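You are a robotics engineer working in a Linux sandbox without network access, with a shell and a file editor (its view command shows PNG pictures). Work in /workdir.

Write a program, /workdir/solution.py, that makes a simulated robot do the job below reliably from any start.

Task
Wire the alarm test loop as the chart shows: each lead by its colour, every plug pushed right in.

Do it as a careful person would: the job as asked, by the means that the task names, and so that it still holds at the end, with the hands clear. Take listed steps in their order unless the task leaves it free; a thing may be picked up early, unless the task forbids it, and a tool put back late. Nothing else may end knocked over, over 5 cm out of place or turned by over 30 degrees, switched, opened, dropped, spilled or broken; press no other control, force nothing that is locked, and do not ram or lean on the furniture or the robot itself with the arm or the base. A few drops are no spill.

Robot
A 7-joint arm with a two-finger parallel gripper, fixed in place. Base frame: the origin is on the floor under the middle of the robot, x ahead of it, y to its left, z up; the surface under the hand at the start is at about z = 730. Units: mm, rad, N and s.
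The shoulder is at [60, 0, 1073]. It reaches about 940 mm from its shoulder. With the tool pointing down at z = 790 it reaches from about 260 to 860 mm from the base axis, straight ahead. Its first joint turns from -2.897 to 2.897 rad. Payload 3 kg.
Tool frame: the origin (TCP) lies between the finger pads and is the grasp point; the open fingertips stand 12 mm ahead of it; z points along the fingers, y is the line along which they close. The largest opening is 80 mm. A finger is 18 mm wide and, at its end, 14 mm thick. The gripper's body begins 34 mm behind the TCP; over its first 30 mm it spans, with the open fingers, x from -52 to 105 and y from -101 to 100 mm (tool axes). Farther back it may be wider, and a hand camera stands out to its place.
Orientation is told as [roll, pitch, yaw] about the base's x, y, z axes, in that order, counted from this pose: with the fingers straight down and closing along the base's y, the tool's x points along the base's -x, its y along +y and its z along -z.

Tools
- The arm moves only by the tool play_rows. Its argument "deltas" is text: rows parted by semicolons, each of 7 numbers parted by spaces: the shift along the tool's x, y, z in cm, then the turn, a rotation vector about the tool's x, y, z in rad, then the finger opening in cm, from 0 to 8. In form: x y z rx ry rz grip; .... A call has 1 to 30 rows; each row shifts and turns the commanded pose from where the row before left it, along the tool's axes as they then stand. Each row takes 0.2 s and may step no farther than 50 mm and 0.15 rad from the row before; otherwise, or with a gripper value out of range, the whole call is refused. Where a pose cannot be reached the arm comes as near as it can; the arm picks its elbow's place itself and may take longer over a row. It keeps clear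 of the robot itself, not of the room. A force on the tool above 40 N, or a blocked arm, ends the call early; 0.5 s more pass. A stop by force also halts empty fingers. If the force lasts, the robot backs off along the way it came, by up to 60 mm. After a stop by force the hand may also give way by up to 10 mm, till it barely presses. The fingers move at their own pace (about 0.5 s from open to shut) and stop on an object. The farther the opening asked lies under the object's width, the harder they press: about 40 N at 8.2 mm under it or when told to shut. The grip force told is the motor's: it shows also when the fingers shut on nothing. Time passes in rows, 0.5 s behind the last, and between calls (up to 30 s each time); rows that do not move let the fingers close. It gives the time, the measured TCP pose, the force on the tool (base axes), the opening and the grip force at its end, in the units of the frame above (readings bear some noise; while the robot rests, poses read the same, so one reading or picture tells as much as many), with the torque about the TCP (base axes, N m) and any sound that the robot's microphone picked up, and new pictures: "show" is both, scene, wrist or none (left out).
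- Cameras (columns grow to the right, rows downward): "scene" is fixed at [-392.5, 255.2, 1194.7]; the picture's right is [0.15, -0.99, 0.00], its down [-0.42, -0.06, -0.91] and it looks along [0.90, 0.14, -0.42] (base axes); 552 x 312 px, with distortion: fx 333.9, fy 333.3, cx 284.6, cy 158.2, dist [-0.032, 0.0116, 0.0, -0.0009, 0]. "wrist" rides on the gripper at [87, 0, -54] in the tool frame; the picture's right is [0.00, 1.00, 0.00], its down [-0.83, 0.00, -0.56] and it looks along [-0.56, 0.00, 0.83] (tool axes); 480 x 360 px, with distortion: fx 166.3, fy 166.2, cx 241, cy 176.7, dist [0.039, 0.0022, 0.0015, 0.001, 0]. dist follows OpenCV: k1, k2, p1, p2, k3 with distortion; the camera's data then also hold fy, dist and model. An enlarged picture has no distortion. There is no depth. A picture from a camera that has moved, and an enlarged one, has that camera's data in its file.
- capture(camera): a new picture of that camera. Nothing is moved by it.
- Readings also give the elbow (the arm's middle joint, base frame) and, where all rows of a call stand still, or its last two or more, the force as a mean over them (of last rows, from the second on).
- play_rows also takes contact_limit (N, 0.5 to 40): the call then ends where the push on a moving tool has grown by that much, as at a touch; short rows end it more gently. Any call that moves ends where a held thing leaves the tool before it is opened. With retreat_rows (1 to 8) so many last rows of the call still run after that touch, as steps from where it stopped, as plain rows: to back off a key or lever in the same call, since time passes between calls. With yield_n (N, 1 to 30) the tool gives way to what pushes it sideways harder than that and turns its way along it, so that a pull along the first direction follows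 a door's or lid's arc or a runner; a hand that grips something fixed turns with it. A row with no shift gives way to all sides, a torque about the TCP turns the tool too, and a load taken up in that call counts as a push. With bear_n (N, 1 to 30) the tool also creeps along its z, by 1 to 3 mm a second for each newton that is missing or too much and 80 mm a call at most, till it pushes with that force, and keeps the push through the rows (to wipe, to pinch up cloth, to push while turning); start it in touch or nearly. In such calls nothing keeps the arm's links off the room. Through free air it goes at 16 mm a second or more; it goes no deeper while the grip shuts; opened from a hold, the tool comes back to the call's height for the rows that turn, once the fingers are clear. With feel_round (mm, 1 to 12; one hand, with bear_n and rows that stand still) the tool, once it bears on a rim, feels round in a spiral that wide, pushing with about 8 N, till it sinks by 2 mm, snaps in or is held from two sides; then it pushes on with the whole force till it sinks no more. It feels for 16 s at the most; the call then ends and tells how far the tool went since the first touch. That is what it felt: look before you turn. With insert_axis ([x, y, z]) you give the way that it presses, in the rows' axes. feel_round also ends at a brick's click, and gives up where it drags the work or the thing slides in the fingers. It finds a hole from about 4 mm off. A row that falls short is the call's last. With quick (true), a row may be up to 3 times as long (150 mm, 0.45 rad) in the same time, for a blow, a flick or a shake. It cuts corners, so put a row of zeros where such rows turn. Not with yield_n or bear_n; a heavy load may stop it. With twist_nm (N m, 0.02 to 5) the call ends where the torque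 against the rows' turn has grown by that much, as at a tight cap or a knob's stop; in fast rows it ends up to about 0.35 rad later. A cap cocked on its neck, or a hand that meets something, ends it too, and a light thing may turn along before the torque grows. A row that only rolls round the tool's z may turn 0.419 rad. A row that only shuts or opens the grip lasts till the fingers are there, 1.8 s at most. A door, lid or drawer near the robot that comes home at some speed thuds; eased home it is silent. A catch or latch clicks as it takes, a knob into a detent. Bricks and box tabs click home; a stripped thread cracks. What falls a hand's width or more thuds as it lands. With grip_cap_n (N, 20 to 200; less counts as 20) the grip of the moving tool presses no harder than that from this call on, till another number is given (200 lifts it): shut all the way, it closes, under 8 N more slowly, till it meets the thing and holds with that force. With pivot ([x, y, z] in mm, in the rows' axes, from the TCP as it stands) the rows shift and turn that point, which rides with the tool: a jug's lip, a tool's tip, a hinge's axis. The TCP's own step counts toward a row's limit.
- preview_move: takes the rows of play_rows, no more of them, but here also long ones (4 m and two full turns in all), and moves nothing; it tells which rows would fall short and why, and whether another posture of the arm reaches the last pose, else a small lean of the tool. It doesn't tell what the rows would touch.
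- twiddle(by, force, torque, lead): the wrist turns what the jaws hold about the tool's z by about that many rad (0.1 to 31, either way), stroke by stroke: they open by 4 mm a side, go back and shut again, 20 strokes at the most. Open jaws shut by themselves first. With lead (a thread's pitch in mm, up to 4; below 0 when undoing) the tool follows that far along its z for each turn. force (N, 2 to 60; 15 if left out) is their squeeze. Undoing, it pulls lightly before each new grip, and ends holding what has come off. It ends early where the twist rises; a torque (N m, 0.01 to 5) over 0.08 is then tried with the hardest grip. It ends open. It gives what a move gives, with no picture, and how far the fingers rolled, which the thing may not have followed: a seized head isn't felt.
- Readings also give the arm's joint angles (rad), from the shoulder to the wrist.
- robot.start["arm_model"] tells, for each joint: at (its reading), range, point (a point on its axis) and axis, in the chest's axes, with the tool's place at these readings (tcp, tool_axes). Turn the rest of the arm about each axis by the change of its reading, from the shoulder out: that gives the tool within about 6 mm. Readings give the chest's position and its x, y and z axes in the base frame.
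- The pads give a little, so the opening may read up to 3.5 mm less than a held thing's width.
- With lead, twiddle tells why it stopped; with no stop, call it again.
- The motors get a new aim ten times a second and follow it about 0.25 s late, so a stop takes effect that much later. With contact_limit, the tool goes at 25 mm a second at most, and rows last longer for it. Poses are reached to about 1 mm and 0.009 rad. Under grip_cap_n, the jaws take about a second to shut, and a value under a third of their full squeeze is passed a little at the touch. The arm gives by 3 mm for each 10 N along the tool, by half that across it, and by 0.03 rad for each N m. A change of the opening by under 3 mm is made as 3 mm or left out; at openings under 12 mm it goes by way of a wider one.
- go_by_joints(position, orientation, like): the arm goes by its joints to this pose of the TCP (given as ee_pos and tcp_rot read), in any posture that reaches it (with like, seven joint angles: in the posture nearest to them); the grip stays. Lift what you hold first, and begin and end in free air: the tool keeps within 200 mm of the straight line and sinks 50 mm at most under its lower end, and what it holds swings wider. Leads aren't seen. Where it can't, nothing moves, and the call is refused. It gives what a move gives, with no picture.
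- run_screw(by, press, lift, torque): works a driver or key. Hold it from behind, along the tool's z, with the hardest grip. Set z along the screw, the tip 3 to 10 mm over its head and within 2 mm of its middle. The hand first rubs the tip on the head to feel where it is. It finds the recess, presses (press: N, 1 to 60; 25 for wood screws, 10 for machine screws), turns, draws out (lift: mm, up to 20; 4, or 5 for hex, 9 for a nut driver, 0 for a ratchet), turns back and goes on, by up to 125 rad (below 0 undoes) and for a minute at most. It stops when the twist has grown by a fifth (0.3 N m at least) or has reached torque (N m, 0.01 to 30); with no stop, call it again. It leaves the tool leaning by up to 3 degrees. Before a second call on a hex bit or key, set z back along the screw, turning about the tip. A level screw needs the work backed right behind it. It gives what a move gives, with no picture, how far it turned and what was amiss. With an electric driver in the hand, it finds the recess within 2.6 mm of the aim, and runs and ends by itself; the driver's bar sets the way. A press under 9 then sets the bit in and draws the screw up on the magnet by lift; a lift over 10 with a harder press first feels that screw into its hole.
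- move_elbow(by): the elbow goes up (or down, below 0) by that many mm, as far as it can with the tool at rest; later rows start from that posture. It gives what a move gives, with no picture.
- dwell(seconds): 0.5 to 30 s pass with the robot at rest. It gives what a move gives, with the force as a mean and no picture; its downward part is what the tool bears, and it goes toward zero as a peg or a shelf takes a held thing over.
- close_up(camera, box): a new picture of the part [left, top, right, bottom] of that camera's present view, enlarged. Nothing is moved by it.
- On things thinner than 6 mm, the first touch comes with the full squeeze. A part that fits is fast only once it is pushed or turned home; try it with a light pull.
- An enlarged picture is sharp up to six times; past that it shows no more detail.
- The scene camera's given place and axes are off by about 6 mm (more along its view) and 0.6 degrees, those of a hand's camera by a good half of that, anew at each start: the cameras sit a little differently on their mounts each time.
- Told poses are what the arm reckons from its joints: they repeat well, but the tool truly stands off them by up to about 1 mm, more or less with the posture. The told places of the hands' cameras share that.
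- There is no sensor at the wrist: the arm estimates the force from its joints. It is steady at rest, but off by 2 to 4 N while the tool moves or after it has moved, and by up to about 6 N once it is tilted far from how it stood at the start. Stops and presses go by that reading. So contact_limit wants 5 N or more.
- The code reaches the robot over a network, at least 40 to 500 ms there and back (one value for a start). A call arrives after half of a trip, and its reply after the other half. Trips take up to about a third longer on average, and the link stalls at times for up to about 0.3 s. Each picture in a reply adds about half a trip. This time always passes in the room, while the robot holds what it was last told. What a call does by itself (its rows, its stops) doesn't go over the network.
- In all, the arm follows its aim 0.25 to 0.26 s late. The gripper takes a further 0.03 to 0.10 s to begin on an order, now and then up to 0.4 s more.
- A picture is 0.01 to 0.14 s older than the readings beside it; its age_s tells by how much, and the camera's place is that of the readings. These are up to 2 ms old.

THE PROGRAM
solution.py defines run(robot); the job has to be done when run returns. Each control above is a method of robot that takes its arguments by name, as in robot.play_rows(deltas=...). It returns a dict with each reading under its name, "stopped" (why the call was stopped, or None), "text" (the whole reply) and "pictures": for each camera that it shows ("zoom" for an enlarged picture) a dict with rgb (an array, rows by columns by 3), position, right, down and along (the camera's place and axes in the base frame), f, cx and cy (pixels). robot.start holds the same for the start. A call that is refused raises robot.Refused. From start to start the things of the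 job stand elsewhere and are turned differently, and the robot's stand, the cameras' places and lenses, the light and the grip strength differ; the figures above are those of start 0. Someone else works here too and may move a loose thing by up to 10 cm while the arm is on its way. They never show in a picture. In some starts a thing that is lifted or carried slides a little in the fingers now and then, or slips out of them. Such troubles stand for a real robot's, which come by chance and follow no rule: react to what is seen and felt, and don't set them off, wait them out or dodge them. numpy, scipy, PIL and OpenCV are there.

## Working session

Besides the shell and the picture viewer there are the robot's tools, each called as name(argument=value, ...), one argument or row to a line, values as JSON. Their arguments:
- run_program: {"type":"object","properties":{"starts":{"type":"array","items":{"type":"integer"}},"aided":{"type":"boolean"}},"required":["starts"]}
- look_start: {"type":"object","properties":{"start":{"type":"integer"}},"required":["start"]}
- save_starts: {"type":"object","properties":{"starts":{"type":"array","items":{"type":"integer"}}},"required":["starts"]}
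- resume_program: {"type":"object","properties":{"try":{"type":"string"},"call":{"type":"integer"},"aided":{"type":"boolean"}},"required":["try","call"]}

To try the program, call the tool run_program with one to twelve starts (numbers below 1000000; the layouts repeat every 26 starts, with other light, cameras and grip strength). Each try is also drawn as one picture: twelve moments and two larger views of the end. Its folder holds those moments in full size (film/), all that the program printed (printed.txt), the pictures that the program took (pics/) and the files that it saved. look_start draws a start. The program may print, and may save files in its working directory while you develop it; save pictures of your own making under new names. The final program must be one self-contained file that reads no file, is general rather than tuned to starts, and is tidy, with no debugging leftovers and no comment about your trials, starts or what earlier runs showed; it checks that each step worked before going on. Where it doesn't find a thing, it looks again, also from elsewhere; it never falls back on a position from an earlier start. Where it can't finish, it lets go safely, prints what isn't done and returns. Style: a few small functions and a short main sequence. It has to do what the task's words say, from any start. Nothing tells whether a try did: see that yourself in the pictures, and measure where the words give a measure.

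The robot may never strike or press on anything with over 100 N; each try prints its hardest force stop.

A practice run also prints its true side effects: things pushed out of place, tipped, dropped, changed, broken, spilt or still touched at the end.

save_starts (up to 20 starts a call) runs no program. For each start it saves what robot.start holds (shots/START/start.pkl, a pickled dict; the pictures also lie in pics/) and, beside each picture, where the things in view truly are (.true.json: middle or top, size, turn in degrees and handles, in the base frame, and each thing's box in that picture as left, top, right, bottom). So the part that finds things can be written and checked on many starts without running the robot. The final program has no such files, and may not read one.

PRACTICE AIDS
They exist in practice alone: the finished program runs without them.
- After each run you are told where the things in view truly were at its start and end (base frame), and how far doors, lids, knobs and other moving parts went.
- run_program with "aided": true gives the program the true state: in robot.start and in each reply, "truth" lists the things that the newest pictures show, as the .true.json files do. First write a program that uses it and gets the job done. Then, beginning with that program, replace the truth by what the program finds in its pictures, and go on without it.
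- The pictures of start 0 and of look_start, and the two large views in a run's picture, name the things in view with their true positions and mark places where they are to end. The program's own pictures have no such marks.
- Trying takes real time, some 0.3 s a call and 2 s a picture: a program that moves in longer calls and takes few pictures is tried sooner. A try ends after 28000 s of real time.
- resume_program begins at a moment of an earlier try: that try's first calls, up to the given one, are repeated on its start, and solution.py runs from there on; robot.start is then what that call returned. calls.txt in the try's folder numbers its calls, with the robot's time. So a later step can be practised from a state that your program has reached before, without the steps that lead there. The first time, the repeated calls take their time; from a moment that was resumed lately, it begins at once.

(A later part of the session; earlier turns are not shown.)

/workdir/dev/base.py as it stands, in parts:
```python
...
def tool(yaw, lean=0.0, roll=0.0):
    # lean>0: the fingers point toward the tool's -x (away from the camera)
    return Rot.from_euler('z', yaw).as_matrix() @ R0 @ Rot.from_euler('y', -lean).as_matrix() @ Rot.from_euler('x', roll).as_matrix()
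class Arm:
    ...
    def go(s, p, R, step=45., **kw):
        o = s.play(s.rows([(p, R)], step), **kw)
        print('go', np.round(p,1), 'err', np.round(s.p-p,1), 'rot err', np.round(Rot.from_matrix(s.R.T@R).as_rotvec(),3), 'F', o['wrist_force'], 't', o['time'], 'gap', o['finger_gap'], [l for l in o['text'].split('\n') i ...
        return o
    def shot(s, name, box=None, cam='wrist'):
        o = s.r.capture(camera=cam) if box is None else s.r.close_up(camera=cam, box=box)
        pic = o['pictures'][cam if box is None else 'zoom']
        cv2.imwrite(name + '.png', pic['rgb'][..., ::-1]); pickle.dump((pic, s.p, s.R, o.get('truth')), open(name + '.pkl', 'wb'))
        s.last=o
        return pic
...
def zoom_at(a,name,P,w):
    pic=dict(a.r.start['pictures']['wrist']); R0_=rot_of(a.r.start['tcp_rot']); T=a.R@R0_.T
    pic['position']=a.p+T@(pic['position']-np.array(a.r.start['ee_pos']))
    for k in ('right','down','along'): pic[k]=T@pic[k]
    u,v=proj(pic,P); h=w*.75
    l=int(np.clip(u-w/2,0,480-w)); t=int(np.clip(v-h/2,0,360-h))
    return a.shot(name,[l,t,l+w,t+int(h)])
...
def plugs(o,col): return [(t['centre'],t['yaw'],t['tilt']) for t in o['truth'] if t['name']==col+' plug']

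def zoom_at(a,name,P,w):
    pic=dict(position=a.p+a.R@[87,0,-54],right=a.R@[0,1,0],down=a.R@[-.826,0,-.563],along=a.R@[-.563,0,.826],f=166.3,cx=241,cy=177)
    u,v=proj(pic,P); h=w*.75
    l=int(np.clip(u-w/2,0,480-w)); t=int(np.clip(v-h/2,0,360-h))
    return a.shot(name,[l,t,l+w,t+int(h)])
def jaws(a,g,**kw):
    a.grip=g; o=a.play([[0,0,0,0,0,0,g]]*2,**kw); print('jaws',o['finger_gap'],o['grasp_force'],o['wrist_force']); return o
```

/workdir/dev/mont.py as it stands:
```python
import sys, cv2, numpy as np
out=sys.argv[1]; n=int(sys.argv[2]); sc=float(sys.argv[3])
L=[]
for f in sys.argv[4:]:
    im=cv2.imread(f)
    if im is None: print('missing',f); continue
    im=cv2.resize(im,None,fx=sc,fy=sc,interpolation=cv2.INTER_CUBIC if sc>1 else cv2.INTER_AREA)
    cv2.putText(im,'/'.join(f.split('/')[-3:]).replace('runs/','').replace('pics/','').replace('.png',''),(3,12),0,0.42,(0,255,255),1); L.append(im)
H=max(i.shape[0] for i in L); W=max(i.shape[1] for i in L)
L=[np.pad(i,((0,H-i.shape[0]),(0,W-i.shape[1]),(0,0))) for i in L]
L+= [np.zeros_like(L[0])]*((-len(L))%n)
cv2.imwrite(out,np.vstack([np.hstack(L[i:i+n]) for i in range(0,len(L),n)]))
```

View /workdir/dev/m.png

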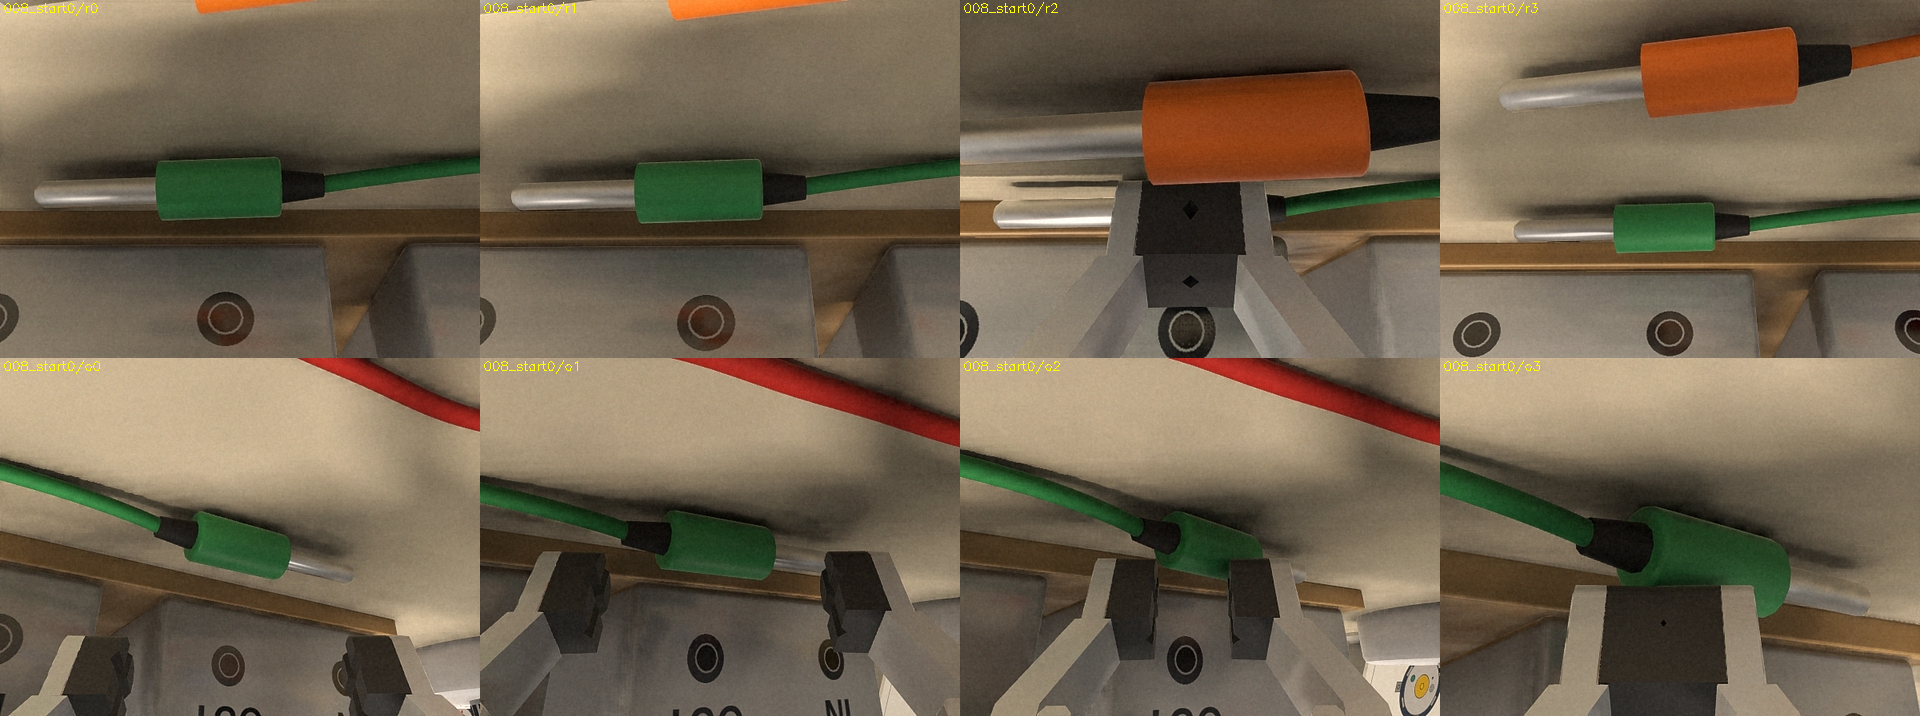

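```bash
cd /workdir; cat dev/base.py > solution.py; cat >> solution.py <<'EOF'
def allp(a):
    a.shot('tmp'); print('   ',[(t['name'][:3],[int(v) for v in t['centre']],int(t['yaw']),t['tilt']) for t in a.last['truth'] if 'plug' in t['name'] and t['centre'][0]>400])
def run(robot):
    a = Arm(robot); D=np.radians
    a.grip=0
    R=tool(D(90),D(22))
    x=611
    a.go([x,480,850],R); a.go([x,502,800],R,step=20);  a.go([x,502,765],R,step=5,contact_limit=10); zoom_at(a,'r0',[x,499,737],160)
    a.go([x,502,745.5],R,step=2,contact_limit=8); zoom_at(a,'r1',[x,499,737],160); print(plugs(a.last,'green'))
    z=a.p[2]-0.5
    for i,y in enumerate((480,455,430,405)):
        a.go([x+(502-y)*.3,y,z],R,step=4); zoom_at(a,'r2%d'%i,[x,y,737],240); allp(a)
    a.go([x,420,800],R); a.go([x,420,880],tool(D(90),0)); a.shot('r3'); allp(a)
    # oblique grasp in the open, on the left orange plug
    c=np.array([178+9,382.3,737]); a.grip=5.0
    R=tool(D(188-48),D(10))
    a.go(c+[0,0,120],R); a.go(c+[0,0,40],R,step=15); zoom_at(a,'o0',c,200)
    a.go(c+[0,0,8],R,step=3,contact_limit=8); zoom_at(a,'o1',c,200)
    for g in (3.5,2.4,1.7): jaws(a,g); print(plugs(a.o,'orange'))
    zoom_at(a,'o2',c,200); print(plugs(a.last,'orange'))
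    jaws(a,0); zoom_at(a,'o3',c,120); print(plugs(a.last,'orange'))
    for h in (100,200,300,400,480):
        a.go(c+[h*.3,-30,h],R,step=25); a.shot('l%d'%h,cam='scene'); print(plugs(a.last,'orange'))
    a.shot('l_w')
EOF
```

```text
(no output)
```

run_program(
  starts=[0],
  aided=true,
)

```text
start 0: the program ran to its end; ended at 46 s after 44 calls; force stops 0; side effects: orange lead a is still touched; picture: runs/009_start0/film.png
truly, at the start (base frame, mm): red lead middle [317.0, 433.0, 733.0]; red plug middle [84.0, 392.0, 737.0], turned 100.0 degrees; red plug middle [550.0, 471.0, 737.0], turned 100.0 degrees; yellow lead middle [479.0, 299.0, 733.0]; yellow plug middle [243.0, 290.0, 737.0], turned 92.0 degrees; yellow plug middle [714.0, 310.0, 737.0], turned 92.0 degrees; green lead middle [422.0, 488.0, 733.0]; green plug middle [186.0, 478.0, 737.0], turned 93.0 degrees; green plug middle [658.0, 499.0, 737.0], turned 93.0 degrees; blue lead middle [319.0, 343.0, 733.0]; blue plug middle [83.0, 343.0, 737.0], turned 90.0 degrees; blue plug middle [555.0, 344.0, 737.0], turned 90.0 degrees; orange lead middle [413.0, 411.0, 733.0]; orange plug middle [178.0, 381.0, 737.0], turned 98.0 degrees; orange plug middle [646.0, 443.0, 737.0], turned 98.0 degrees; yellow dust cap middle [-15.0, 370.0, 744.0], turned 0.0 degrees
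truly, at the end (base frame, mm): red lead middle [315.0, 432.0, 733.0]; red plug middle [82.0, 392.0, 737.0], turned 102.0 degrees; red plug middle [549.0, 463.0, 737.0], turned 96.0 degrees; yellow lead middle [479.0, 299.0, 733.0]; yellow plug middle [243.0, 290.0, 737.0], turned 92.0 degrees; yellow plug middle [714.0, 310.0, 737.0], turned 92.0 degrees; green lead middle [471.0, 466.0, 735.0]; green plug middle [239.0, 463.0, 737.0], turned -81.0 degrees; green plug middle [687.0, 390.0, 737.0], turned -122.0 degrees; blue lead middle [319.0, 341.0, 733.0]; blue plug middle [83.0, 343.0, 737.0], turned 90.0 degrees; orange lead middle [399.0, 329.0, 1027.0]; orange plug middle [311.0, 371.0, 1209.0], turned 49.0 degrees; orange plug middle [450.0, 335.0, 797.0], turned 57.0 degrees
, 344, 737], 90, 90), ('ora', [646, 412, 737], 79, 90)]
go [640.1 405.  748.9] err [0.8 0.2 0.1] rot err [-0.001 -0.001 -0.002] F [-1.9, 0.8, -1.0] t 19.1 gap 0.0 []
    [('red', [551, 462, 737], 93, 90), ('yel', [714, 310, 737], 92, 90), ('gre', [684, 387, 743], -111, 107), ('blu', [555, 344, 737], 90, 90), ('ora', [646, 388, 737], 77, 90)]
go [611 420 800] err [ 0.1  0.2 -0.6] rot err [-0.003 -0.003 -0.002] F [0.2, -0.2, -1.4] t 20.9 gap 0.0 []
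go [611 420 880] err [ 0.3 -0.6 -0.4] rot err [ 0.     0.    -0.006] F [-0.4, -1.4, -0.3] t 22.1 gap 0.0 []
    [('red', [551, 462, 737], 96, 90), ('yel', [714, 310, 737], 92, 90), ('gre', [686, 389, 737], -122, 90), ('blu', [555, 344, 737], 90, 90), ('ora', [646, 387, 737], 75, 90)]
go [187.  382.3 857. ] err [ 0.3  0.1 -0.5] rot err [ 0.003 -0.004 -0.001] F [-0.8, 0.6, -1.0] t 25.3 gap 49.5 []
go [187.  382.3 777. ] err [ 0.  -0.4  0.1] rot err [ 0.004  0.    -0.003] F [-1.2, 0.7, -0.5] t 27.2 gap 49.5 []
go [187.  382.3 745. ] err [ 0.2  0.5 -0.3] rot err [ 0.004  0.    -0.003] F [-1.4, -0.1, 2.8] t 30.3 gap 49.5 []
jaws 35.5 0.0 [0.1, 1.2, -0.5]
[([179.0, 383.0, 737.0], 94.0, 90), ([647.0, 392.0, 737.0], 76.0, 90)]
jaws 24.6 0.2 [-0.5, 1.2, -0.5]
[([169.0, 386.0, 737.0], 79.0, 90), ([637.0, 395.0, 737.0], 81.0, 90)]
jaws 16.8 0.0 [-3.1, 1.1, -1.3]
[([166.0, 396.0, 737.0], 60.0, 91), ([624.0, 398.0, 737.0], 89.0, 90)]
[([166.0, 396.0, 737.0], 60.0, 91), ([624.0, 398.0, 737.0], 89.0, 90)]
jaws 12.5 40.3 [-3.3, 1.0, -1.5]
[([166.0, 400.0, 737.0], 49.0, 91), ([620.0, 399.0, 737.0], 93.0, 90)]
go [217.  352.3 837. ] err [ 0.   0.1 -0.2] rot err [ 0.004 -0.002 -0.003] F [0.4, -1.1, -1.8] t 38.3 gap 12.5 []
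[([196.0, 370.0, 829.0], 49.0, 91), ([620.0, 396.0, 737.0], 92.0, 90)]
go [247.  352.3 937. ] err [ 0.6 -0.3 -0.7] rot err [ 0.004 -0.004 -0.003] F [-1.5, 0.9, -3.5] t 40.2 gap 12.5 []
[([226.0, 370.0, 929.0], 49.0, 91), ([604.0, 392.0, 737.0], 110.0, 90)]
go [ 277.   352.3 1037. ] err [ 0.9  0.9 -0.4] rot err [ 0.002 -0.004 -0.005] F [-1.1, -0.5, -2.4] t 42.1 gap 12.5 []
[([256.0, 371.0, 1029.0], 49.0, 91), ([559.0, 377.0, 738.0], 99.0, 82)]
go [ 307.   352.3 1137. ] err [ 1.2  0.8 -0.4] rot err [ 0.003 -0.004  0.003] F [-1.7, 0.6, -1.8] t 44.0 gap 12.5 []
[([286.0, 371.0, 1129.0], 49.0, 91), ([468.0, 348.0, 750.0], 49.0, 56)]
go [ 331.   352.3 1217. ] err [ 1.6  0.3 -0.3] rot err [ 0.002 -0.004  0.002] F [-0.6, -0.4, -2.0] t 45.8 gap 12.5 []
[([311.0, 370.0, 1209.0], 49.0, 91), ([351.0, 299.0, 787.0], 48.0, 6)]
```

```bash
cd /workdir; d=runs/009_start0; head -14 $d/printed.txt | cut -c1-200; python3 dev/mont.py dev/m.png 4 0.85 $d/{r1,r20,r21,r22,r23,r3,o1,o2,o3,l200,l300,l400}.png
```

```text
go [611 480 850] err [ 0.  -1.3 -0.4] rot err [ 0.005 -0.009  0.   ] F [-1.2, -0.3, -1.3] t 3.0 gap 0.0 []
go [611 502 800] err [ 0.3 -0.4  0.4] rot err [ 0.002 -0.003 -0.004] F [-2.0, 0.4, -3.4] t 4.3 gap 0.0 []
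go [611 502 765] err [ 0.8 -0.4  0.3] rot err [ 0.001 -0.003 -0.004] F [-0.8, 0.8, -0.2] t 6.3 gap 0.0 []
go [611.  502.  745.5] err [0.3 0.1 3.9] rot err [-0.001 -0.002 -0.004] F [-1.6, 0.4, 4.1] t 9.3 gap 0.0 []
[([187.0, 478.0, 737.0], 93.0, 90), ([657.0, 499.0, 743.0], 89.0, 106)]
go [617.6 480.  748.9] err [ 0.5 -0.3  0.5] rot err [-0.003 -0.001 -0.002] F [-2.0, 2.1, 0.3] t 11.4 gap 0.0 []
    [('red', [550, 471, 737], 100, 90), ('yel', [714, 310, 737], 92, 90), ('gre', [663, 467, 743], -166, 106), ('blu', [555, 344, 737], 90, 90), ('ora', [646, 443, 737], 98, 90)]
go [625.1 455.  748.9] err [ 0.4 -0.1  0.3] rot err [-0.003 -0.001 -0.002] F [-0.1, 1.0, -0.5] t 14.0 gap 0.0 []
    [('red', [550, 471, 737], 99, 90), ('yel', [714, 310, 737], 92, 90), ('gre', [670, 440, 744], -115, 107), ('blu', [555, 344, 737], 90, 90), ('ora', [647, 432, 737], 90, 90)]
go [632.6 430.  748.9] err [ 1.  -0.5  0.4] rot err [-0.003 -0.001 -0.002] F [-1.9, 1.8, -1.3] t 16.5 gap 0.0 []
    [('red', [551, 462, 737], 93, 90), ('yel', [714, 310, 737], 92, 90), ('gre', [678, 414, 743], -106, 106), ('blu', [555, 344, 737], 90, 90), ('ora', [646, 412, 737], 79, 90)]
go [640.1 405.  748.9] err [0.8 0.2 0.1] rot err [-0.001 -0.001 -0.002] F [-1.9, 0.8, -1.0] t 19.1 gap 0.0 []
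    [('red', [551, 462, 737], 93, 90), ('yel', [714, 310, 737], 92, 90), ('gre', [684, 387, 743], -111, 107), ('blu', [555, 344, 737], 90, 90), ('ora', [646, 388, 737], 77, 90)]
go [611 420 800] err [ 0.1  0.2 -0.6] rot err [-0.003 -0.003 -0.002] F [0.2, -0.2, -1.4] t 20.9 gap 0.0 []
```

View /workdir/dev/m.png

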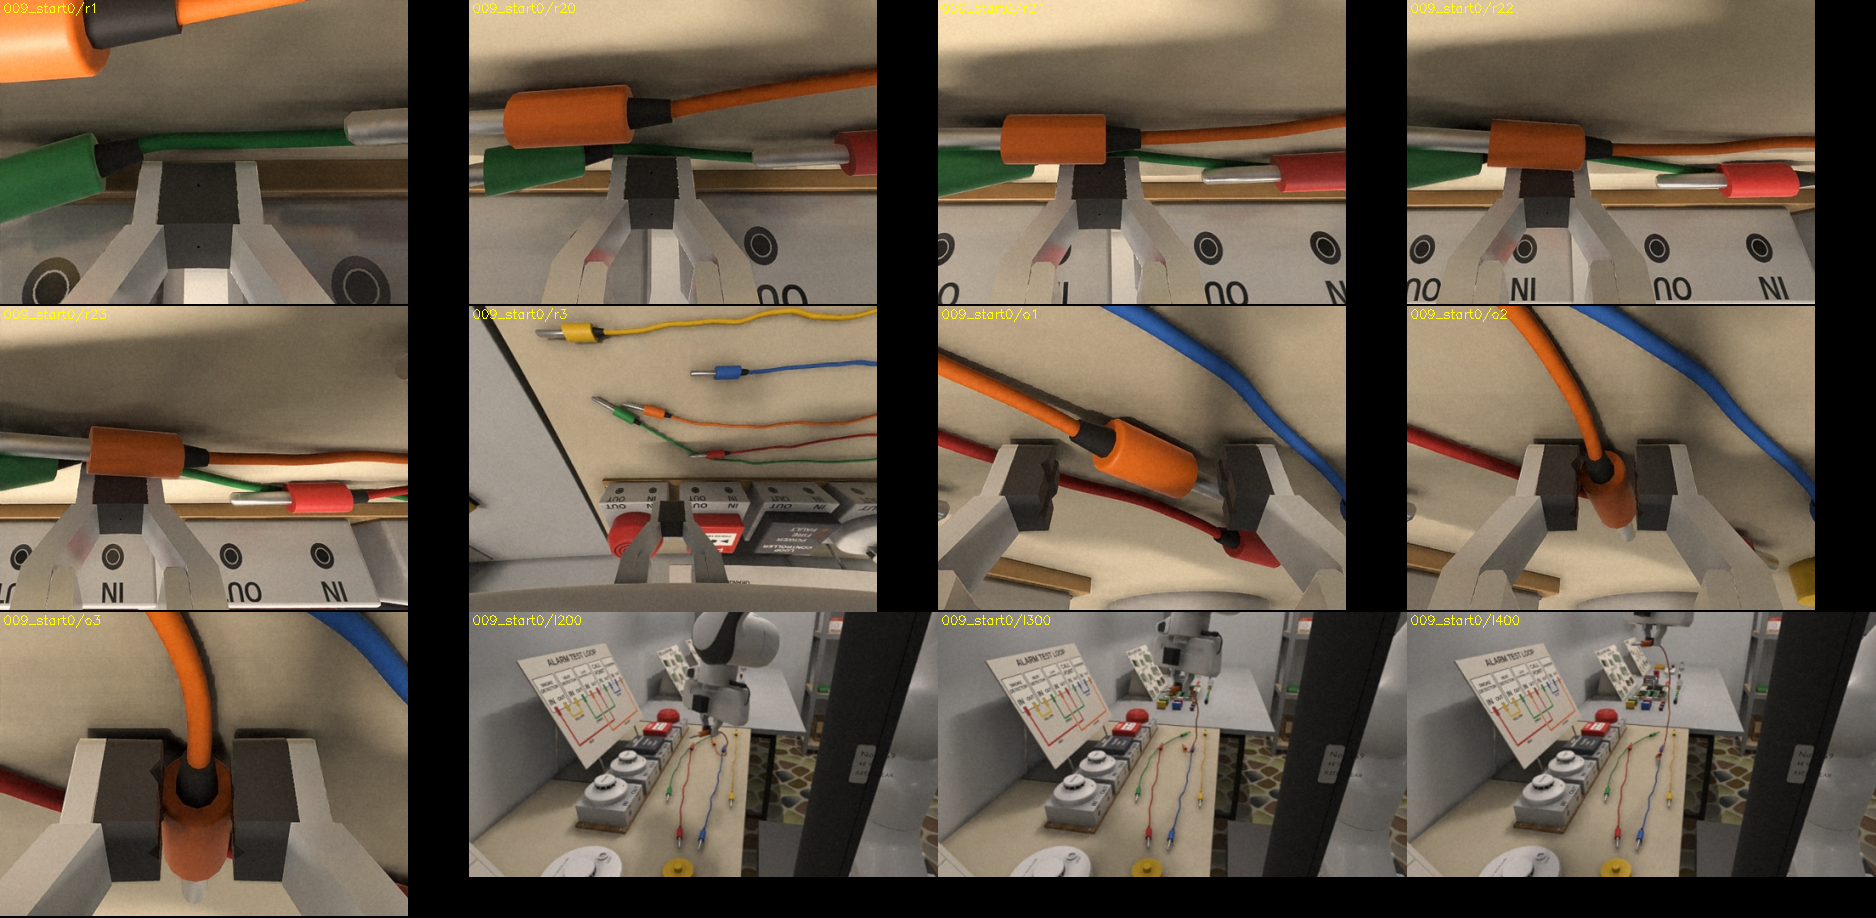

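```bash
cd /workdir; cat dev/base.py > solution.py; cat >> solution.py <<'EOF'
def run(robot):
    a = Arm(robot); D=np.radians
    for col,c,yaw,lean,clear,sx in [('blue',[546,344,737],0,5,4.5,647),('yellow',[252,290.3,737],182,12,4.5,173),('orange',[187,382.3,737],188,0,5.0,306)]:
        c=np.array(c,float); a.grip=2.6
        R=tool(D(yaw),D(lean)); h=12*np.cos(D(lean))+9*np.sin(D(lean))+clear-7
        c=c-np.tan(D(lean))*h*np.array([np.cos(D(yaw)),np.sin(D(yaw)),0])
        a.go(c+[0,0,120],R); a.go(c+[0,0,30],R,step=25); a.go(c+[0,0,h],R,step=5)
        o=jaws(a,0); zoom_at(a,col+'0',c,100); print(plugs(a.last,col))
        a.go(c+[0,0,60],R,step=20)
        R=tool(D(90),D(lean)); S=np.array([sx,520.5,761])
        a.go(S+[0,-80,40],R,step=25)
        a.go(S+[0,-52,h],R,step=15); zoom_at(a,col+'1',a.p+[0,12,-10],100); print(plugs(a.last,col))
        o=a.go(S+[0,-27,h],R,step=3,contact_limit=8); print(plugs(o,col))
        o=a.go(S+[0,-7,h],R,step=3); print(plugs(o,col)); print({k:v for k,v in o.items() if k not in('truth','text','pictures')})
        zoom_at(a,col+'2',a.p+[0,12,-10],100); print(plugs(a.last,col))
        a.go(a.p,R); jaws(a,2.4)
        a.go(a.p+[0,-5,60],R,step=20); zoom_at(a,col+'3',S-[0,15,0],100); print(plugs(a.last,col))
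    for p,l,r in [([705,505,768],10,0),([760,505,768],10,0),([760,505,768],15,15),([760,505,768],15,-15),([705,560,768],15,15),([705,560,768],15,-15)]:
        rows=a.rows([(np.array(p)+[0,-50,50],tool(D(90),D(l),D(r))),(p,tool(D(90),D(l),D(r)))],step=400,turn=1)
        o=robot.preview_move(deltas=';'.join(' '.join('%.5f' % v for v in r) for r in rows)); print(p,l,r,{k:v for k,v in o.items() if k!='truth'})
EOF
```

```text
(no output)
```

run_program(
  starts=[0],
  aided=true,
)

```text
start 0: the program ran to its end; ended at 68 s after 54 calls; force stops 1, the hardest at 40 N; side effects: none; picture: runs/010_start0/film.png
truly, at the start (base frame, mm): red lead middle [317.0, 433.0, 733.0]; red plug middle [84.0, 392.0, 737.0], turned 100.0 degrees; red plug middle [550.0, 471.0, 737.0], turned 100.0 degrees; yellow lead middle [479.0, 299.0, 733.0]; yellow plug middle [243.0, 290.0, 737.0], turned 92.0 degrees; yellow plug middle [714.0, 310.0, 737.0], turned 92.0 degrees; green lead middle [422.0, 488.0, 733.0]; green plug middle [186.0, 478.0, 737.0], turned 93.0 degrees; green plug middle [658.0, 499.0, 737.0], turned 93.0 degrees; blue lead middle [319.0, 343.0, 733.0]; blue plug middle [83.0, 343.0, 737.0], turned 90.0 degrees; blue plug middle [555.0, 344.0, 737.0], turned 90.0 degrees; orange lead middle [413.0, 411.0, 733.0]; orange plug middle [178.0, 381.0, 737.0], turned 98.0 degrees; orange plug middle [646.0, 443.0, 737.0], turned 98.0 degrees; yellow dust cap middle [-15.0, 370.0, 744.0], turned 0.0 degrees
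truly, at the end (base frame, mm): red lead middle [317.0, 433.0, 733.0]; red plug middle [84.0, 392.0, 737.0], turned 100.0 degrees; red plug middle [550.0, 471.0, 737.0], turned 100.0 degrees; yellow lead middle [324.0, 388.0, 739.0]; yellow plug middle [173.0, 516.0, 761.0], turned 0.0 degrees; yellow plug middle [538.0, 302.0, 737.0], turned 62.0 degrees; green lead middle [422.0, 488.0, 733.0]; green plug middle [186.0, 478.0, 737.0], turned 93.0 degrees; blue lead middle [498.0, 375.0, 738.0]; blue plug middle [271.0, 332.0, 737.0], turned 91.0 degrees; orange lead middle [446.0, 402.0, 738.0]; orange plug middle [306.0, 516.0, 761.0], turned 0.0 degrees; orange plug middle [661.0, 447.0, 737.0], turned 108.0 degrees; yellow dust cap middle [-15.0, 370.0, 744.0], turned 0.0 degrees; alarm cover middle [-65.0, 540.0, 752.0], turned 0.0 degrees
0.007, 0.007, 1.576], 'wrist_force': [-2.9, -16.4, 5.4], 'wrist_torque': [-0.11, -0.07, 0.04], 'finger_gap': 12.5, 'grasp_force': 40.2, 'joint angles': [1.306, 0.59, -0.168, 2.122, 0.218, 0.456, -0.609], 'elbow': [136.8, 231.0, 1289.9], "joints allow a turn about the tool's z of": [3.142, -3.84], 'chest position': [-0.1, -0.4, 1073.0], 'chest axes': [[1.0, 0.0, 0.0001], [0.0, 1.0, 0.0005], [-0.0001, -0.0005, 1.0]], 'heard': 'snap', 'stops so far': '1, the hardest at 40 N'}
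[([306.0, 516.0, 761.0], 0.0, 90), ([661.0, 447.0, 737.0], 107.0, 90)]
go [306.  508.  771.1] err [ 0.   0.  -0.1] rot err [ 0.004 -0.004  0.005] F [-0.8, -2.5, 0.0] t 64.3 gap 12.5 []
jaws 23.4 0.0 [-0.1, -0.1, 0.3]
go [306.  503.7 831. ] err [-0.7  0.1  0.5] rot err [ 0.002 -0.004  0.005] F [-0.2, 0.6, -1.6] t 66.8 gap 23.4 []
[([306.0, 516.0, 761.0], 0.0, 90), ([661.0, 447.0, 737.0], 108.0, 90)]
[705, 505, 768] 10 0 {'stopped': None, 'text': 'every row is in reach', 'every row is in reach': '', 'pictures': {}}
[760, 505, 768] 10 0 {'stopped': None, 'text': 'would fall short: row 2, 3 (row 2: the arm is stretched; short by 17.0 mm and 0.0 rad; no clear posture reaches the last pose from here)', 'would fall short': 'row 2, 3 (row 2: the arm is stretched; short by 17.0 mm and 0.0 rad; no clear posture reaches the last pose from here)', 'pictures': {}}
[760, 505, 768] 15 15 {'stopped': None, 'text': 'would fall short: row 3 (row 3: the arm is stretched; short by 6.0 mm and 0.0 rad; no clear posture reaches the last pose from here)', 'would fall short': 'row 3 (row 3: the arm is stretched; short by 6.0 mm and 0.0 rad; no clear posture reaches the last pose from here)', 'pictures': {}}
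[760, 505, 768] 15 -15 {'stopped': None, 'text': 'would fall short: row 2, 3 (row 2: the arm is stretched; short by 59.0 mm and 0.052 rad; no clear posture reaches the last pose from here)', 'would fall short': 'row 2, 3 (row 2: the arm is stretched; short by 59.0 mm and 0.052 rad; no clear posture reaches the last pose from here)', 'pictures': {}}
[705, 560, 768] 15 15 {'stopped': None, 'text': 'every row is in reach', 'every row is in reach': '', 'pictures': {}}
[705, 560, 768] 15 -15 {'stopped': None, 'text': 'would fall short: row 1, 2 (row 1: the arm is stretched; short by 37.0 mm and 0.035 rad; no clear posture reaches the last pose from here)', 'would fall short': 'row 1, 2 (row 1: the arm is stretched; short by 37.0 mm and 0.035 rad; no clear posture reaches the last pose from here)', 'pictures': {}}
```

```bash
cd /workdir; d=runs/010_start0; grep -v "^{" $d/printed.txt | head -32 | cut -c1-170; python3 dev/mont.py dev/m.png 4 0.8 $d/{blue,yellow,orange}{0,1,2,3}.png
```

```text
go [545.1 344.  857. ] err [ 0.4 -0.3 -0.4] rot err [-0.003 -0.009 -0.003] F [0.7, 1.5, -1.7] t 2.6 gap 25.7 []
go [545.1 344.  767. ] err [0.4 0.1 0.2] rot err [-0.002 -0.005 -0.004] F [0.2, -0.1, -0.2] t 4.1 gap 25.7 []
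go [545.1 344.  747.2] err [ 0.5 -0.3  0.6] rot err [-0.    -0.005 -0.004] F [-0.2, -1.5, -0.9] t 5.5 gap 25.7 []
jaws 12.5 39.6 [-0.4, -1.2, -0.8]
[([83.0, 343.0, 737.0], 90.0, 90), ([555.0, 343.0, 738.0], 89.0, 91)]
go [545.1 344.  797. ] err [-0.4 -1.   0.4] rot err [ 0.002 -0.    -0.002] F [-1.3, 0.2, -2.0] t 8.3 gap 12.5 []
go [647.  440.5 801. ] err [0.4 0.1 0.3] rot err [-0.    -0.003 -0.002] F [-0.3, 0.7, 0.0] t 11.4 gap 12.5 []
go [647.  468.5 771.2] err [ 0.1 -0.5 -0.4] rot err [-0.    -0.003 -0.003] F [-0.1, 0.0, -0.9] t 12.6 gap 12.5 []
[([261.0, 334.0, 737.0], 87.0, 90), ([646.0, 478.0, 761.0], 179.0, 91)]
go [647.  493.5 771.2] err [ 0.  -0.9 -0.9] rot err [-0.    -0.007 -0.005] F [-2.6, -2.7, -4.0] t 15.3 gap 12.5 []
[([267.0, 333.0, 737.0], 89.0, 90), ([647.0, 502.0, 761.0], 179.0, 91)]
STOP stopped in row 7: the force on the tool passed its limit at 40 N (the readings are from after the stop); the commanded pose is now the measured one
go [647.  513.5 771.2] err [ 0.6 -9.9 -0.7] rot err [-0.005  0.013  0.002] F [-0.4, 2.2, -3.8] t 17.6 gap 12.5 []
[([271.0, 332.0, 737.0], 91.0, 90), ([647.0, 514.0, 761.0], -180.0, 91)]
[([271.0, 332.0, 737.0], 91.0, 90), ([647.0, 514.0, 761.0], -180.0, 91)]
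go [647.6 503.6 770.5] err [ 0.  -0.3  0.3] rot err [-0.005  0.005  0.001] F [-3.7, -4.8, -1.1] t 18.7 gap 12.5 []
jaws 23.4 0.1 [-0.3, 0.5, -1.5]
go [647.6 498.3 830.7] err [-0.2  0.6 -1. ] rot err [ 0.003 -0.005  0.002] F [-0.9, -0.4, -2.0] t 21.7 gap 23.4 []
[([271.0, 332.0, 737.0], 91.0, 90), ([647.0, 513.0, 761.0], -180.0, 90)]
go [254.4 290.4 857. ] err [-0.4  1.3  1.4] rot err [ 0.003 -0.005 -0.007] F [-1.0, -0.1, -1.2] t 25.1 gap 26.5 []
go [254.4 290.4 767. ] err [-0.9  0.8  1.2] rot err [ 0.007  0.001 -0.002] F [-1.3, 1.1, 0.0] t 26.7 gap 26.5 []
go [254.4 290.4 748.1] err [-0.2  1.1  1.4] rot err [ 0.007  0.002 -0.   ] F [-0.6, -0.2, -0.7] t 28.2 gap 26.5 []
jaws 12.5 39.8 [-0.6, 0.0, -0.7]
[([243.0, 290.0, 737.0], 93.0, 90), ([714.0, 310.0, 737.0], 92.0, 90)]
go [254.4 290.4 797. ] err [-1.   0.9  1.7] rot err [ 0.007  0.002 -0.   ] F [-1.9, -0.4, -1.2] t 30.9 gap 12.5 []
go [173.  440.5 801. ] err [-1.2  1.5  0.8] rot err [-0.002 -0.006  0.003] F [-1.9, -0.2, -1.4] t 34.0 gap 12.5 []
go [173.  468.5 772.1] err [-0.9  1.5  0.1] rot err [-0.002 -0.006  0.003] F [-1.9, 0.8, -0.6] t 35.3 gap 12.5 []
[([173.0, 480.0, 760.0], 1.0, 89), ([550.0, 303.0, 737.0], 88.0, 90)]
STOP stopped in row 5: the force on the tool changed by as much as was asked; the commanded pose now lies on the row's line, as far along as the tool got
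go [173.  493.5 772.1] err [ -0.2 -16.1  -0.3] rot err [-0.005 -0.007 -0.004] F [-1.5, -1.4, -1.0] t 37.2 gap 12.5 []
[([173.0, 487.0, 760.0], 0.0, 90), ([549.0, 303.0, 737.0], 88.0, 90)]
go [173.  513.5 772.1] err [-0.5 -6.2 -0.3] rot err [ 0.008 -0.019  0.   ] F [-1.9, -14.7, 0.8] t 40.5 gap 12.5 ['heard: snap']
```

View /workdir/dev/m.png

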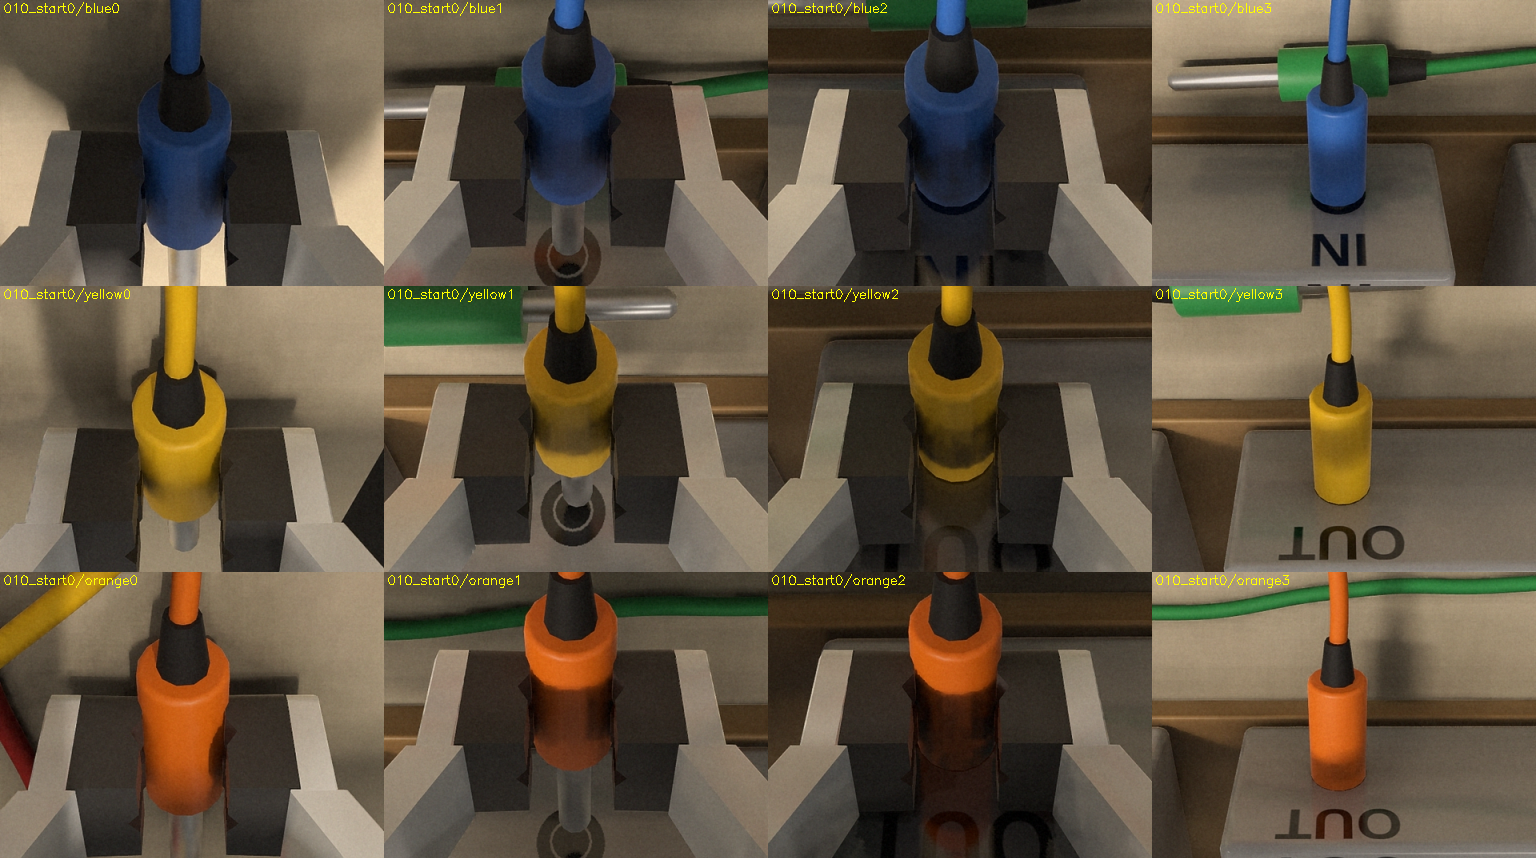

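```bash
mkdir -p /workdir/src; cd /workdir; cat > src/a_arm.py <<'EOF'
"""Wire the alarm test loop: read the chart, then push each lead's plugs into their sockets."""
import cv2
import numpy as np
from scipy import ndimage, optimize
from scipy.spatial.transform import Rotation

DEG = np.pi / 180
UP = np.array([0.0, 0.0, 1.0])
TOOL_DOWN = np.diag([-1.0, 1.0, -1.0])


# ---------------------------------------------------------------- geometry

def turn(axis, angle):
    return Rotation.from_euler(axis, angle).as_matrix()


def heading(yaw):
    return np.array([np.cos(yaw), np.sin(yaw), 0.0])


def wrap(angle):
    return (angle + np.pi) % (2 * np.pi) - np.pi


def tool(yaw, lean=0.0, roll=0.0):
    """Tool axes: the camera faces yaw, the fingers lean that way, and all rolls about that line."""
    return turn('z', yaw) @ turn('x', roll) @ TOOL_DOWN @ turn('y', -lean)


def grid(xs, ys):
    """Points (x, y, 0), rows along ys and columns along xs."""
    x, y = np.meshgrid(xs, ys)
    return np.stack([x, y, np.zeros_like(x)], -1).astype(float)


class View:
    """A picture of the hand camera, its told pose set right by a small shift and turn."""

    def __init__(self, picture, fix):
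        self.picture = picture
        self.rgb = picture['rgb']
        axes = np.array([picture[k] for k in ('right', 'down', 'along')]).T
        self.eye = picture['position'] + axes @ fix[:3]
        self.axes = axes @ Rotation.from_rotvec(fix[3:]).as_matrix()

    def project(self, points):
        p, local = self.picture, (np.asarray(points) - self.eye) @ self.axes
        depth = np.maximum(local[..., 2], 1e-3)
        x, y = np.clip(local[..., 0] / depth, -9, 9), np.clip(local[..., 1] / depth, -9, 9)
        k1, k2, p1, p2, k3 = p.get('dist', np.zeros(5))
        r = x * x + y * y
        gain = 1 + r * (k1 + r * (k2 + r * k3))
        u = x * gain + 2 * p1 * x * y + p2 * (r + 2 * x * x)
        v = y * gain + 2 * p2 * x * y + p1 * (r + 2 * y * y)
        return np.stack([p['cx'] + p['f'] * u, p['cy'] + p.get('fy', p['f']) * v], -1)

    def sees(self, points, margin=0):
        uv = self.project(points)
        return ((uv >= margin) & (uv <= np.array(self.rgb.shape[1::-1]) - 1 - margin)).all(-1)

    def sample(self, points, image=None):
        """The picture, or a map of its size, at a two-dimensional array of points."""
        uv = self.project(points).astype(np.float32)
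        return cv2.remap(self.rgb if image is None else image, uv[..., 0], uv[..., 1],
                         cv2.INTER_LINEAR, borderMode=cv2.BORDER_REPLICATE)


# ---------------------------------------------------------------- the arm

class Arm:
    """Straight moves to poses in the base frame, the jaws, and the hand camera."""

    def __init__(self, robot):
        self.robot = robot
        self.fix = np.zeros(6)
        self.opening = 80.0
        self.note(robot.start)
        self.aim = self.pos, self.rot
        lens = robot.start['pictures']['wrist']
        self.lens = dict(lens, position=self.rot.T @ (lens['position'] - self.pos),
                         **{k: self.rot.T @ lens[k] for k in ('right', 'down', 'along')})

    def note(self, reply):
        self.reply = reply
        self.pos = np.array(reply['ee_pos'], float)
        self.rot = turn('xyz', reply['tcp_rot']) @ TOOL_DOWN
        self.gap = reply['finger_gap']
        self.force = np.array(reply.get('mean force', reply['wrist_force']), float)

    def rows(self, poses, step, swing=0.14):
        """Rows from the commanded pose through the poses, each with the pose that it ends at."""
        (pos, rot), rows = self.aim, []
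        for goal, axes in poses:
            spin = Rotation.from_matrix(rot.T @ axes).as_rotvec()
            count = int(np.ceil(max(np.linalg.norm(goal - pos) / step, np.linalg.norm(spin) / swing, 1)))
            shift = (goal - pos) / count
            for _ in range(count):
                numbers = np.r_[rot.T @ shift / 10, spin / count, self.opening / 10]
                pos, rot = pos + shift, rot @ Rotation.from_rotvec(spin / count).as_matrix()
                rows.append((' '.join('%.5f' % n for n in numbers), (pos, rot)))
        return rows

    def move(self, *poses, step=40, **options):
        """Go through the poses; False if the call was stopped on the way."""
        rows = self.rows(poses, step)
        for first in range(0, len(rows), 30):
            part = rows[first:first + 30]
            self.note(self.robot.play_rows(deltas=';'.join(text for text, _ in part), **options))
            self.aim = part[-1][1]
            if self.reply['stopped']:
                self.aim = self.pos, self.rot
                return False
        return True

    def jaws(self, opening):
        self.opening = opening
        self.move(self.aim, self.aim)

    def reaches(self, *poses):
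        rows = self.rows(poses, 300, 1.0)
        return 'would fall short' not in self.robot.preview_move(deltas=';'.join(t for t, _ in rows))

    def look(self, box=None):
        if box is None:
            return View(self.robot.capture(camera='wrist')['pictures']['wrist'], self.fix)
        reply = self.robot.close_up(camera='wrist', box=[int(b) for b in box])
        return View(reply['pictures']['zoom'], self.fix)

    def look_at(self, point, zoom):
        """An enlarged picture with the point as near its middle as can be."""
        full = np.array(self.lens['rgb'].shape[1::-1])
        size = np.round(full / zoom)
        middle = View(self.lens, self.fix).project(self.rot.T @ (point - self.pos))
        corner = np.clip(np.round(middle - size / 2), 0, full - size)
        return self.look([*corner, *(corner + size)])
EOF
cat > src/b_row.py <<'EOF'


# ---------------------------------------------------------------- the row of sockets

DEVICE_PITCH, SOCKET_PAIR = 133.0, 58.0
SOCKET_X = np.array([(i // 2 - 2) * DEVICE_PITCH + (i % 2 - 0.5) * SOCKET_PAIR for i in range(10)])
SOCKET_HEIGHT, SOCKET_RADIUS = 31.0, 7.3
BENCH_GUESS = 730.0


class Row:
    """The devices' frame: x along the row, y into the sockets, z up from the bench top."""

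    def __init__(self, x, y, z, angle):
        self.numbers = np.array([x, y, z, angle])
        self.origin, self.angle, self.axes = self.numbers[:3], angle, turn('z', angle)
        self.inward = self.axes[:, 1]
        self.facing = angle + np.pi / 2
        self.sockets = self.to_base(np.c_[SOCKET_X, np.zeros(10), np.full(10, SOCKET_HEIGHT)])

    def to_base(self, points):
        return self.origin + np.asarray(points) @ self.axes.T

    def to_row(self, points):
        return (np.asarray(points) - self.origin) @ self.axes

    def pose(self, point, yaw=0.0, lean=0.0, roll=0.0):
        """A tool pose at a point of this frame, its yaw counted from facing the sockets."""
        return self.to_base(point), tool(self.facing + yaw, lean, roll)


def spot_row(view, yaw):
    """A rough Row from one far view: ten dark spots, spaced as the sockets are, facing the camera."""
    level = BENCH_GUESS + SOCKET_HEIGHT
    flat = grid(np.arange(-520, 520, 2), np.arange(20, 460, 2)) @ turn('z', yaw - np.pi / 2).T
    points = flat + np.r_[view.eye[:2], level]
    light = np.log(view.sample(points).max(-1) + 8.0)
    dark = ndimage.grey_closing(ndimage.gaussian_filter(light, 1), 13) - ndimage.gaussian_filter(light, 1)
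    dark = ndimage.gaussian_filter(dark, 1.5) - ndimage.gaussian_filter(dark, 6)
    peaks = (dark == ndimage.maximum_filter(dark, 9)) & (dark > 0.06) & view.sees(points)
    spots = points[peaks][np.argsort(-dark[peaks])[:200], :2]
    best, best_score = None, 7.0
    for i, j in ((0, 9), (1, 8), (0, 7), (2, 9)):
        span = spots[None] - spots[:, None]
        length = np.linalg.norm(span, axis=-1)
        fitting = (abs(length / (SOCKET_X[j] - SOCKET_X[i]) - 1) < 0.03) & (span @ heading(yaw - np.pi / 2)[:2] > length / 2)
        for a, b in zip(*np.nonzero(fitting)):
            places = spots[a] + np.outer(SOCKET_X - SOCKET_X[i], span[a, b]) / (SOCKET_X[j] - SOCKET_X[i])
            misses = np.linalg.norm(places[:, None] - spots, axis=-1).min(1)
            score = np.exp(-(misses / 6) ** 2).sum() - 20 * abs(length[a, b] / (SOCKET_X[j] - SOCKET_X[i]) - 1)
            if score > best_score:
                best, best_score = Row(*places.mean(0), BENCH_GUESS, np.arctan2(*span[a, b][::-1])), score
    return best


def socket_marks(view, row, reach):
    """(socket, pixel) for each empty socket that shows within reach of where the row has it."""
    cell, marks = 0.4, []
    side = np.arange(-26, 27) * cell
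    radius = np.hypot(*np.meshgrid(side, side))
    pattern = np.clip(radius - SOCKET_RADIUS + 0.5, 0, 1).astype(np.float32)
    wide = np.arange(-26 - int(reach / cell), 27 + int(reach / cell)) * cell
    face = np.array([row.axes[:, 0], UP, row.inward])
    for index, socket in enumerate(row.sockets):
        ray = socket - view.eye
        if not view.sees(socket, 14) or ray @ row.inward < 0.4 * np.linalg.norm(ray):
            continue
        patch = view.sample(socket + grid(wide, wide) @ face).mean(-1).astype(np.float32)
        match = cv2.matchTemplate(patch, pattern, cv2.TM_CCOEFF_NORMED)
        if match.max() > 0.8:
            peak = np.array(ndimage.center_of_mass(np.maximum(match - match.max() + 0.05, 0)))
            marks.append((index, view.project(socket + (wide[26] + cell * peak[::-1]) @ face[:2])))
    return marks


def fit_row(sightings, row):
    """The Row and the camera's mounting error that best explain the sockets seen, and the misfit."""
    def misfit(numbers):
        sockets = Row(*numbers[:4]).sockets
        errors = [(View(picture, numbers[4:]).project(sockets[[i for i, _ in marks]]) - [m for _, m in marks])
                  * 170 / picture['f'] / 0.25 for picture, marks in sightings if marks]
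        return np.r_[np.concatenate(errors).ravel(), numbers[4:7] / 3.0, numbers[7:] / 0.006]

    fit = optimize.least_squares(misfit, np.r_[row.numbers, np.zeros(6)], loss='soft_l1', x_scale='jac')
    return Row(*fit.x[:4]), fit.x[4:], np.median(abs(fit.fun))
EOF
cat > dev/t_survey.py <<'EOF'

import pickle
def run(robot):
    arm = Arm(robot); keep = {'truth': robot.start.get('truth')}
    arm.move((np.array([410, 380, 1000.]), tool(np.pi/2, 10*DEG)))
    v = arm.look(); keep['first'] = v.picture
    row = spot_row(v, np.pi/2); print('rough', row and row.numbers)
    if row is None: row = Row(420, 525, 730, 0)
    S = []; keep['cal'] = []
    for pt, yaw, lean, roll in [((0,-110,150),0,20,0),((-190,-70,110),45,10,0),((-190,-60,90),0,25,0),((-130,-70,120),-45,10,0),((130,-70,120),45,10,0),((190,-60,90),0,0,0),((190,-70,110),-45,20,0)]:
        arm.move(row.pose(pt, yaw*DEG, lean*DEG, roll*DEG))
        v = arm.look(); m = socket_marks(v, row, 9); S.append((v.picture, m))
        z = arm.look([120,90,360,270]); keep['cal'] += [v.picture, z.picture]
        print([i for i,_ in m], arm.reply['joint angles'])
    row, arm.fix, err = fit_row(S, row); print('ROW', row.numbers.round(3), arm.fix[:3].round(2), (arm.fix[3:]/DEG).round(2), err)
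    keep['row'] = row.numbers; keep['fix'] = arm.fix
    arm.move(row.pose((0,-140,200),0,30*DEG))
    keep['chart'] = [arm.look().picture]
    arm.move(row.pose((0,-100,220),0,52*DEG))
    keep['chart'] += [arm.look().picture, arm.look([120,60,360,240]).picture]
    keep['top'] = []
    for x in (-230, 0, 230):
        arm.move(row.pose((x,-110,190),0,-18*DEG))
        keep['top'] += [arm.look().picture, arm.look([100,20,380,230]).picture]
        keep['truth%d'%x] = robot.capture(camera='scene').get('truth')
    pickle.dump(keep, open('keep.pkl','wb'))
EOF
cat src/a_arm.py src/b_row.py dev/t_survey.py > solution.py
```

```text
(no output)
```

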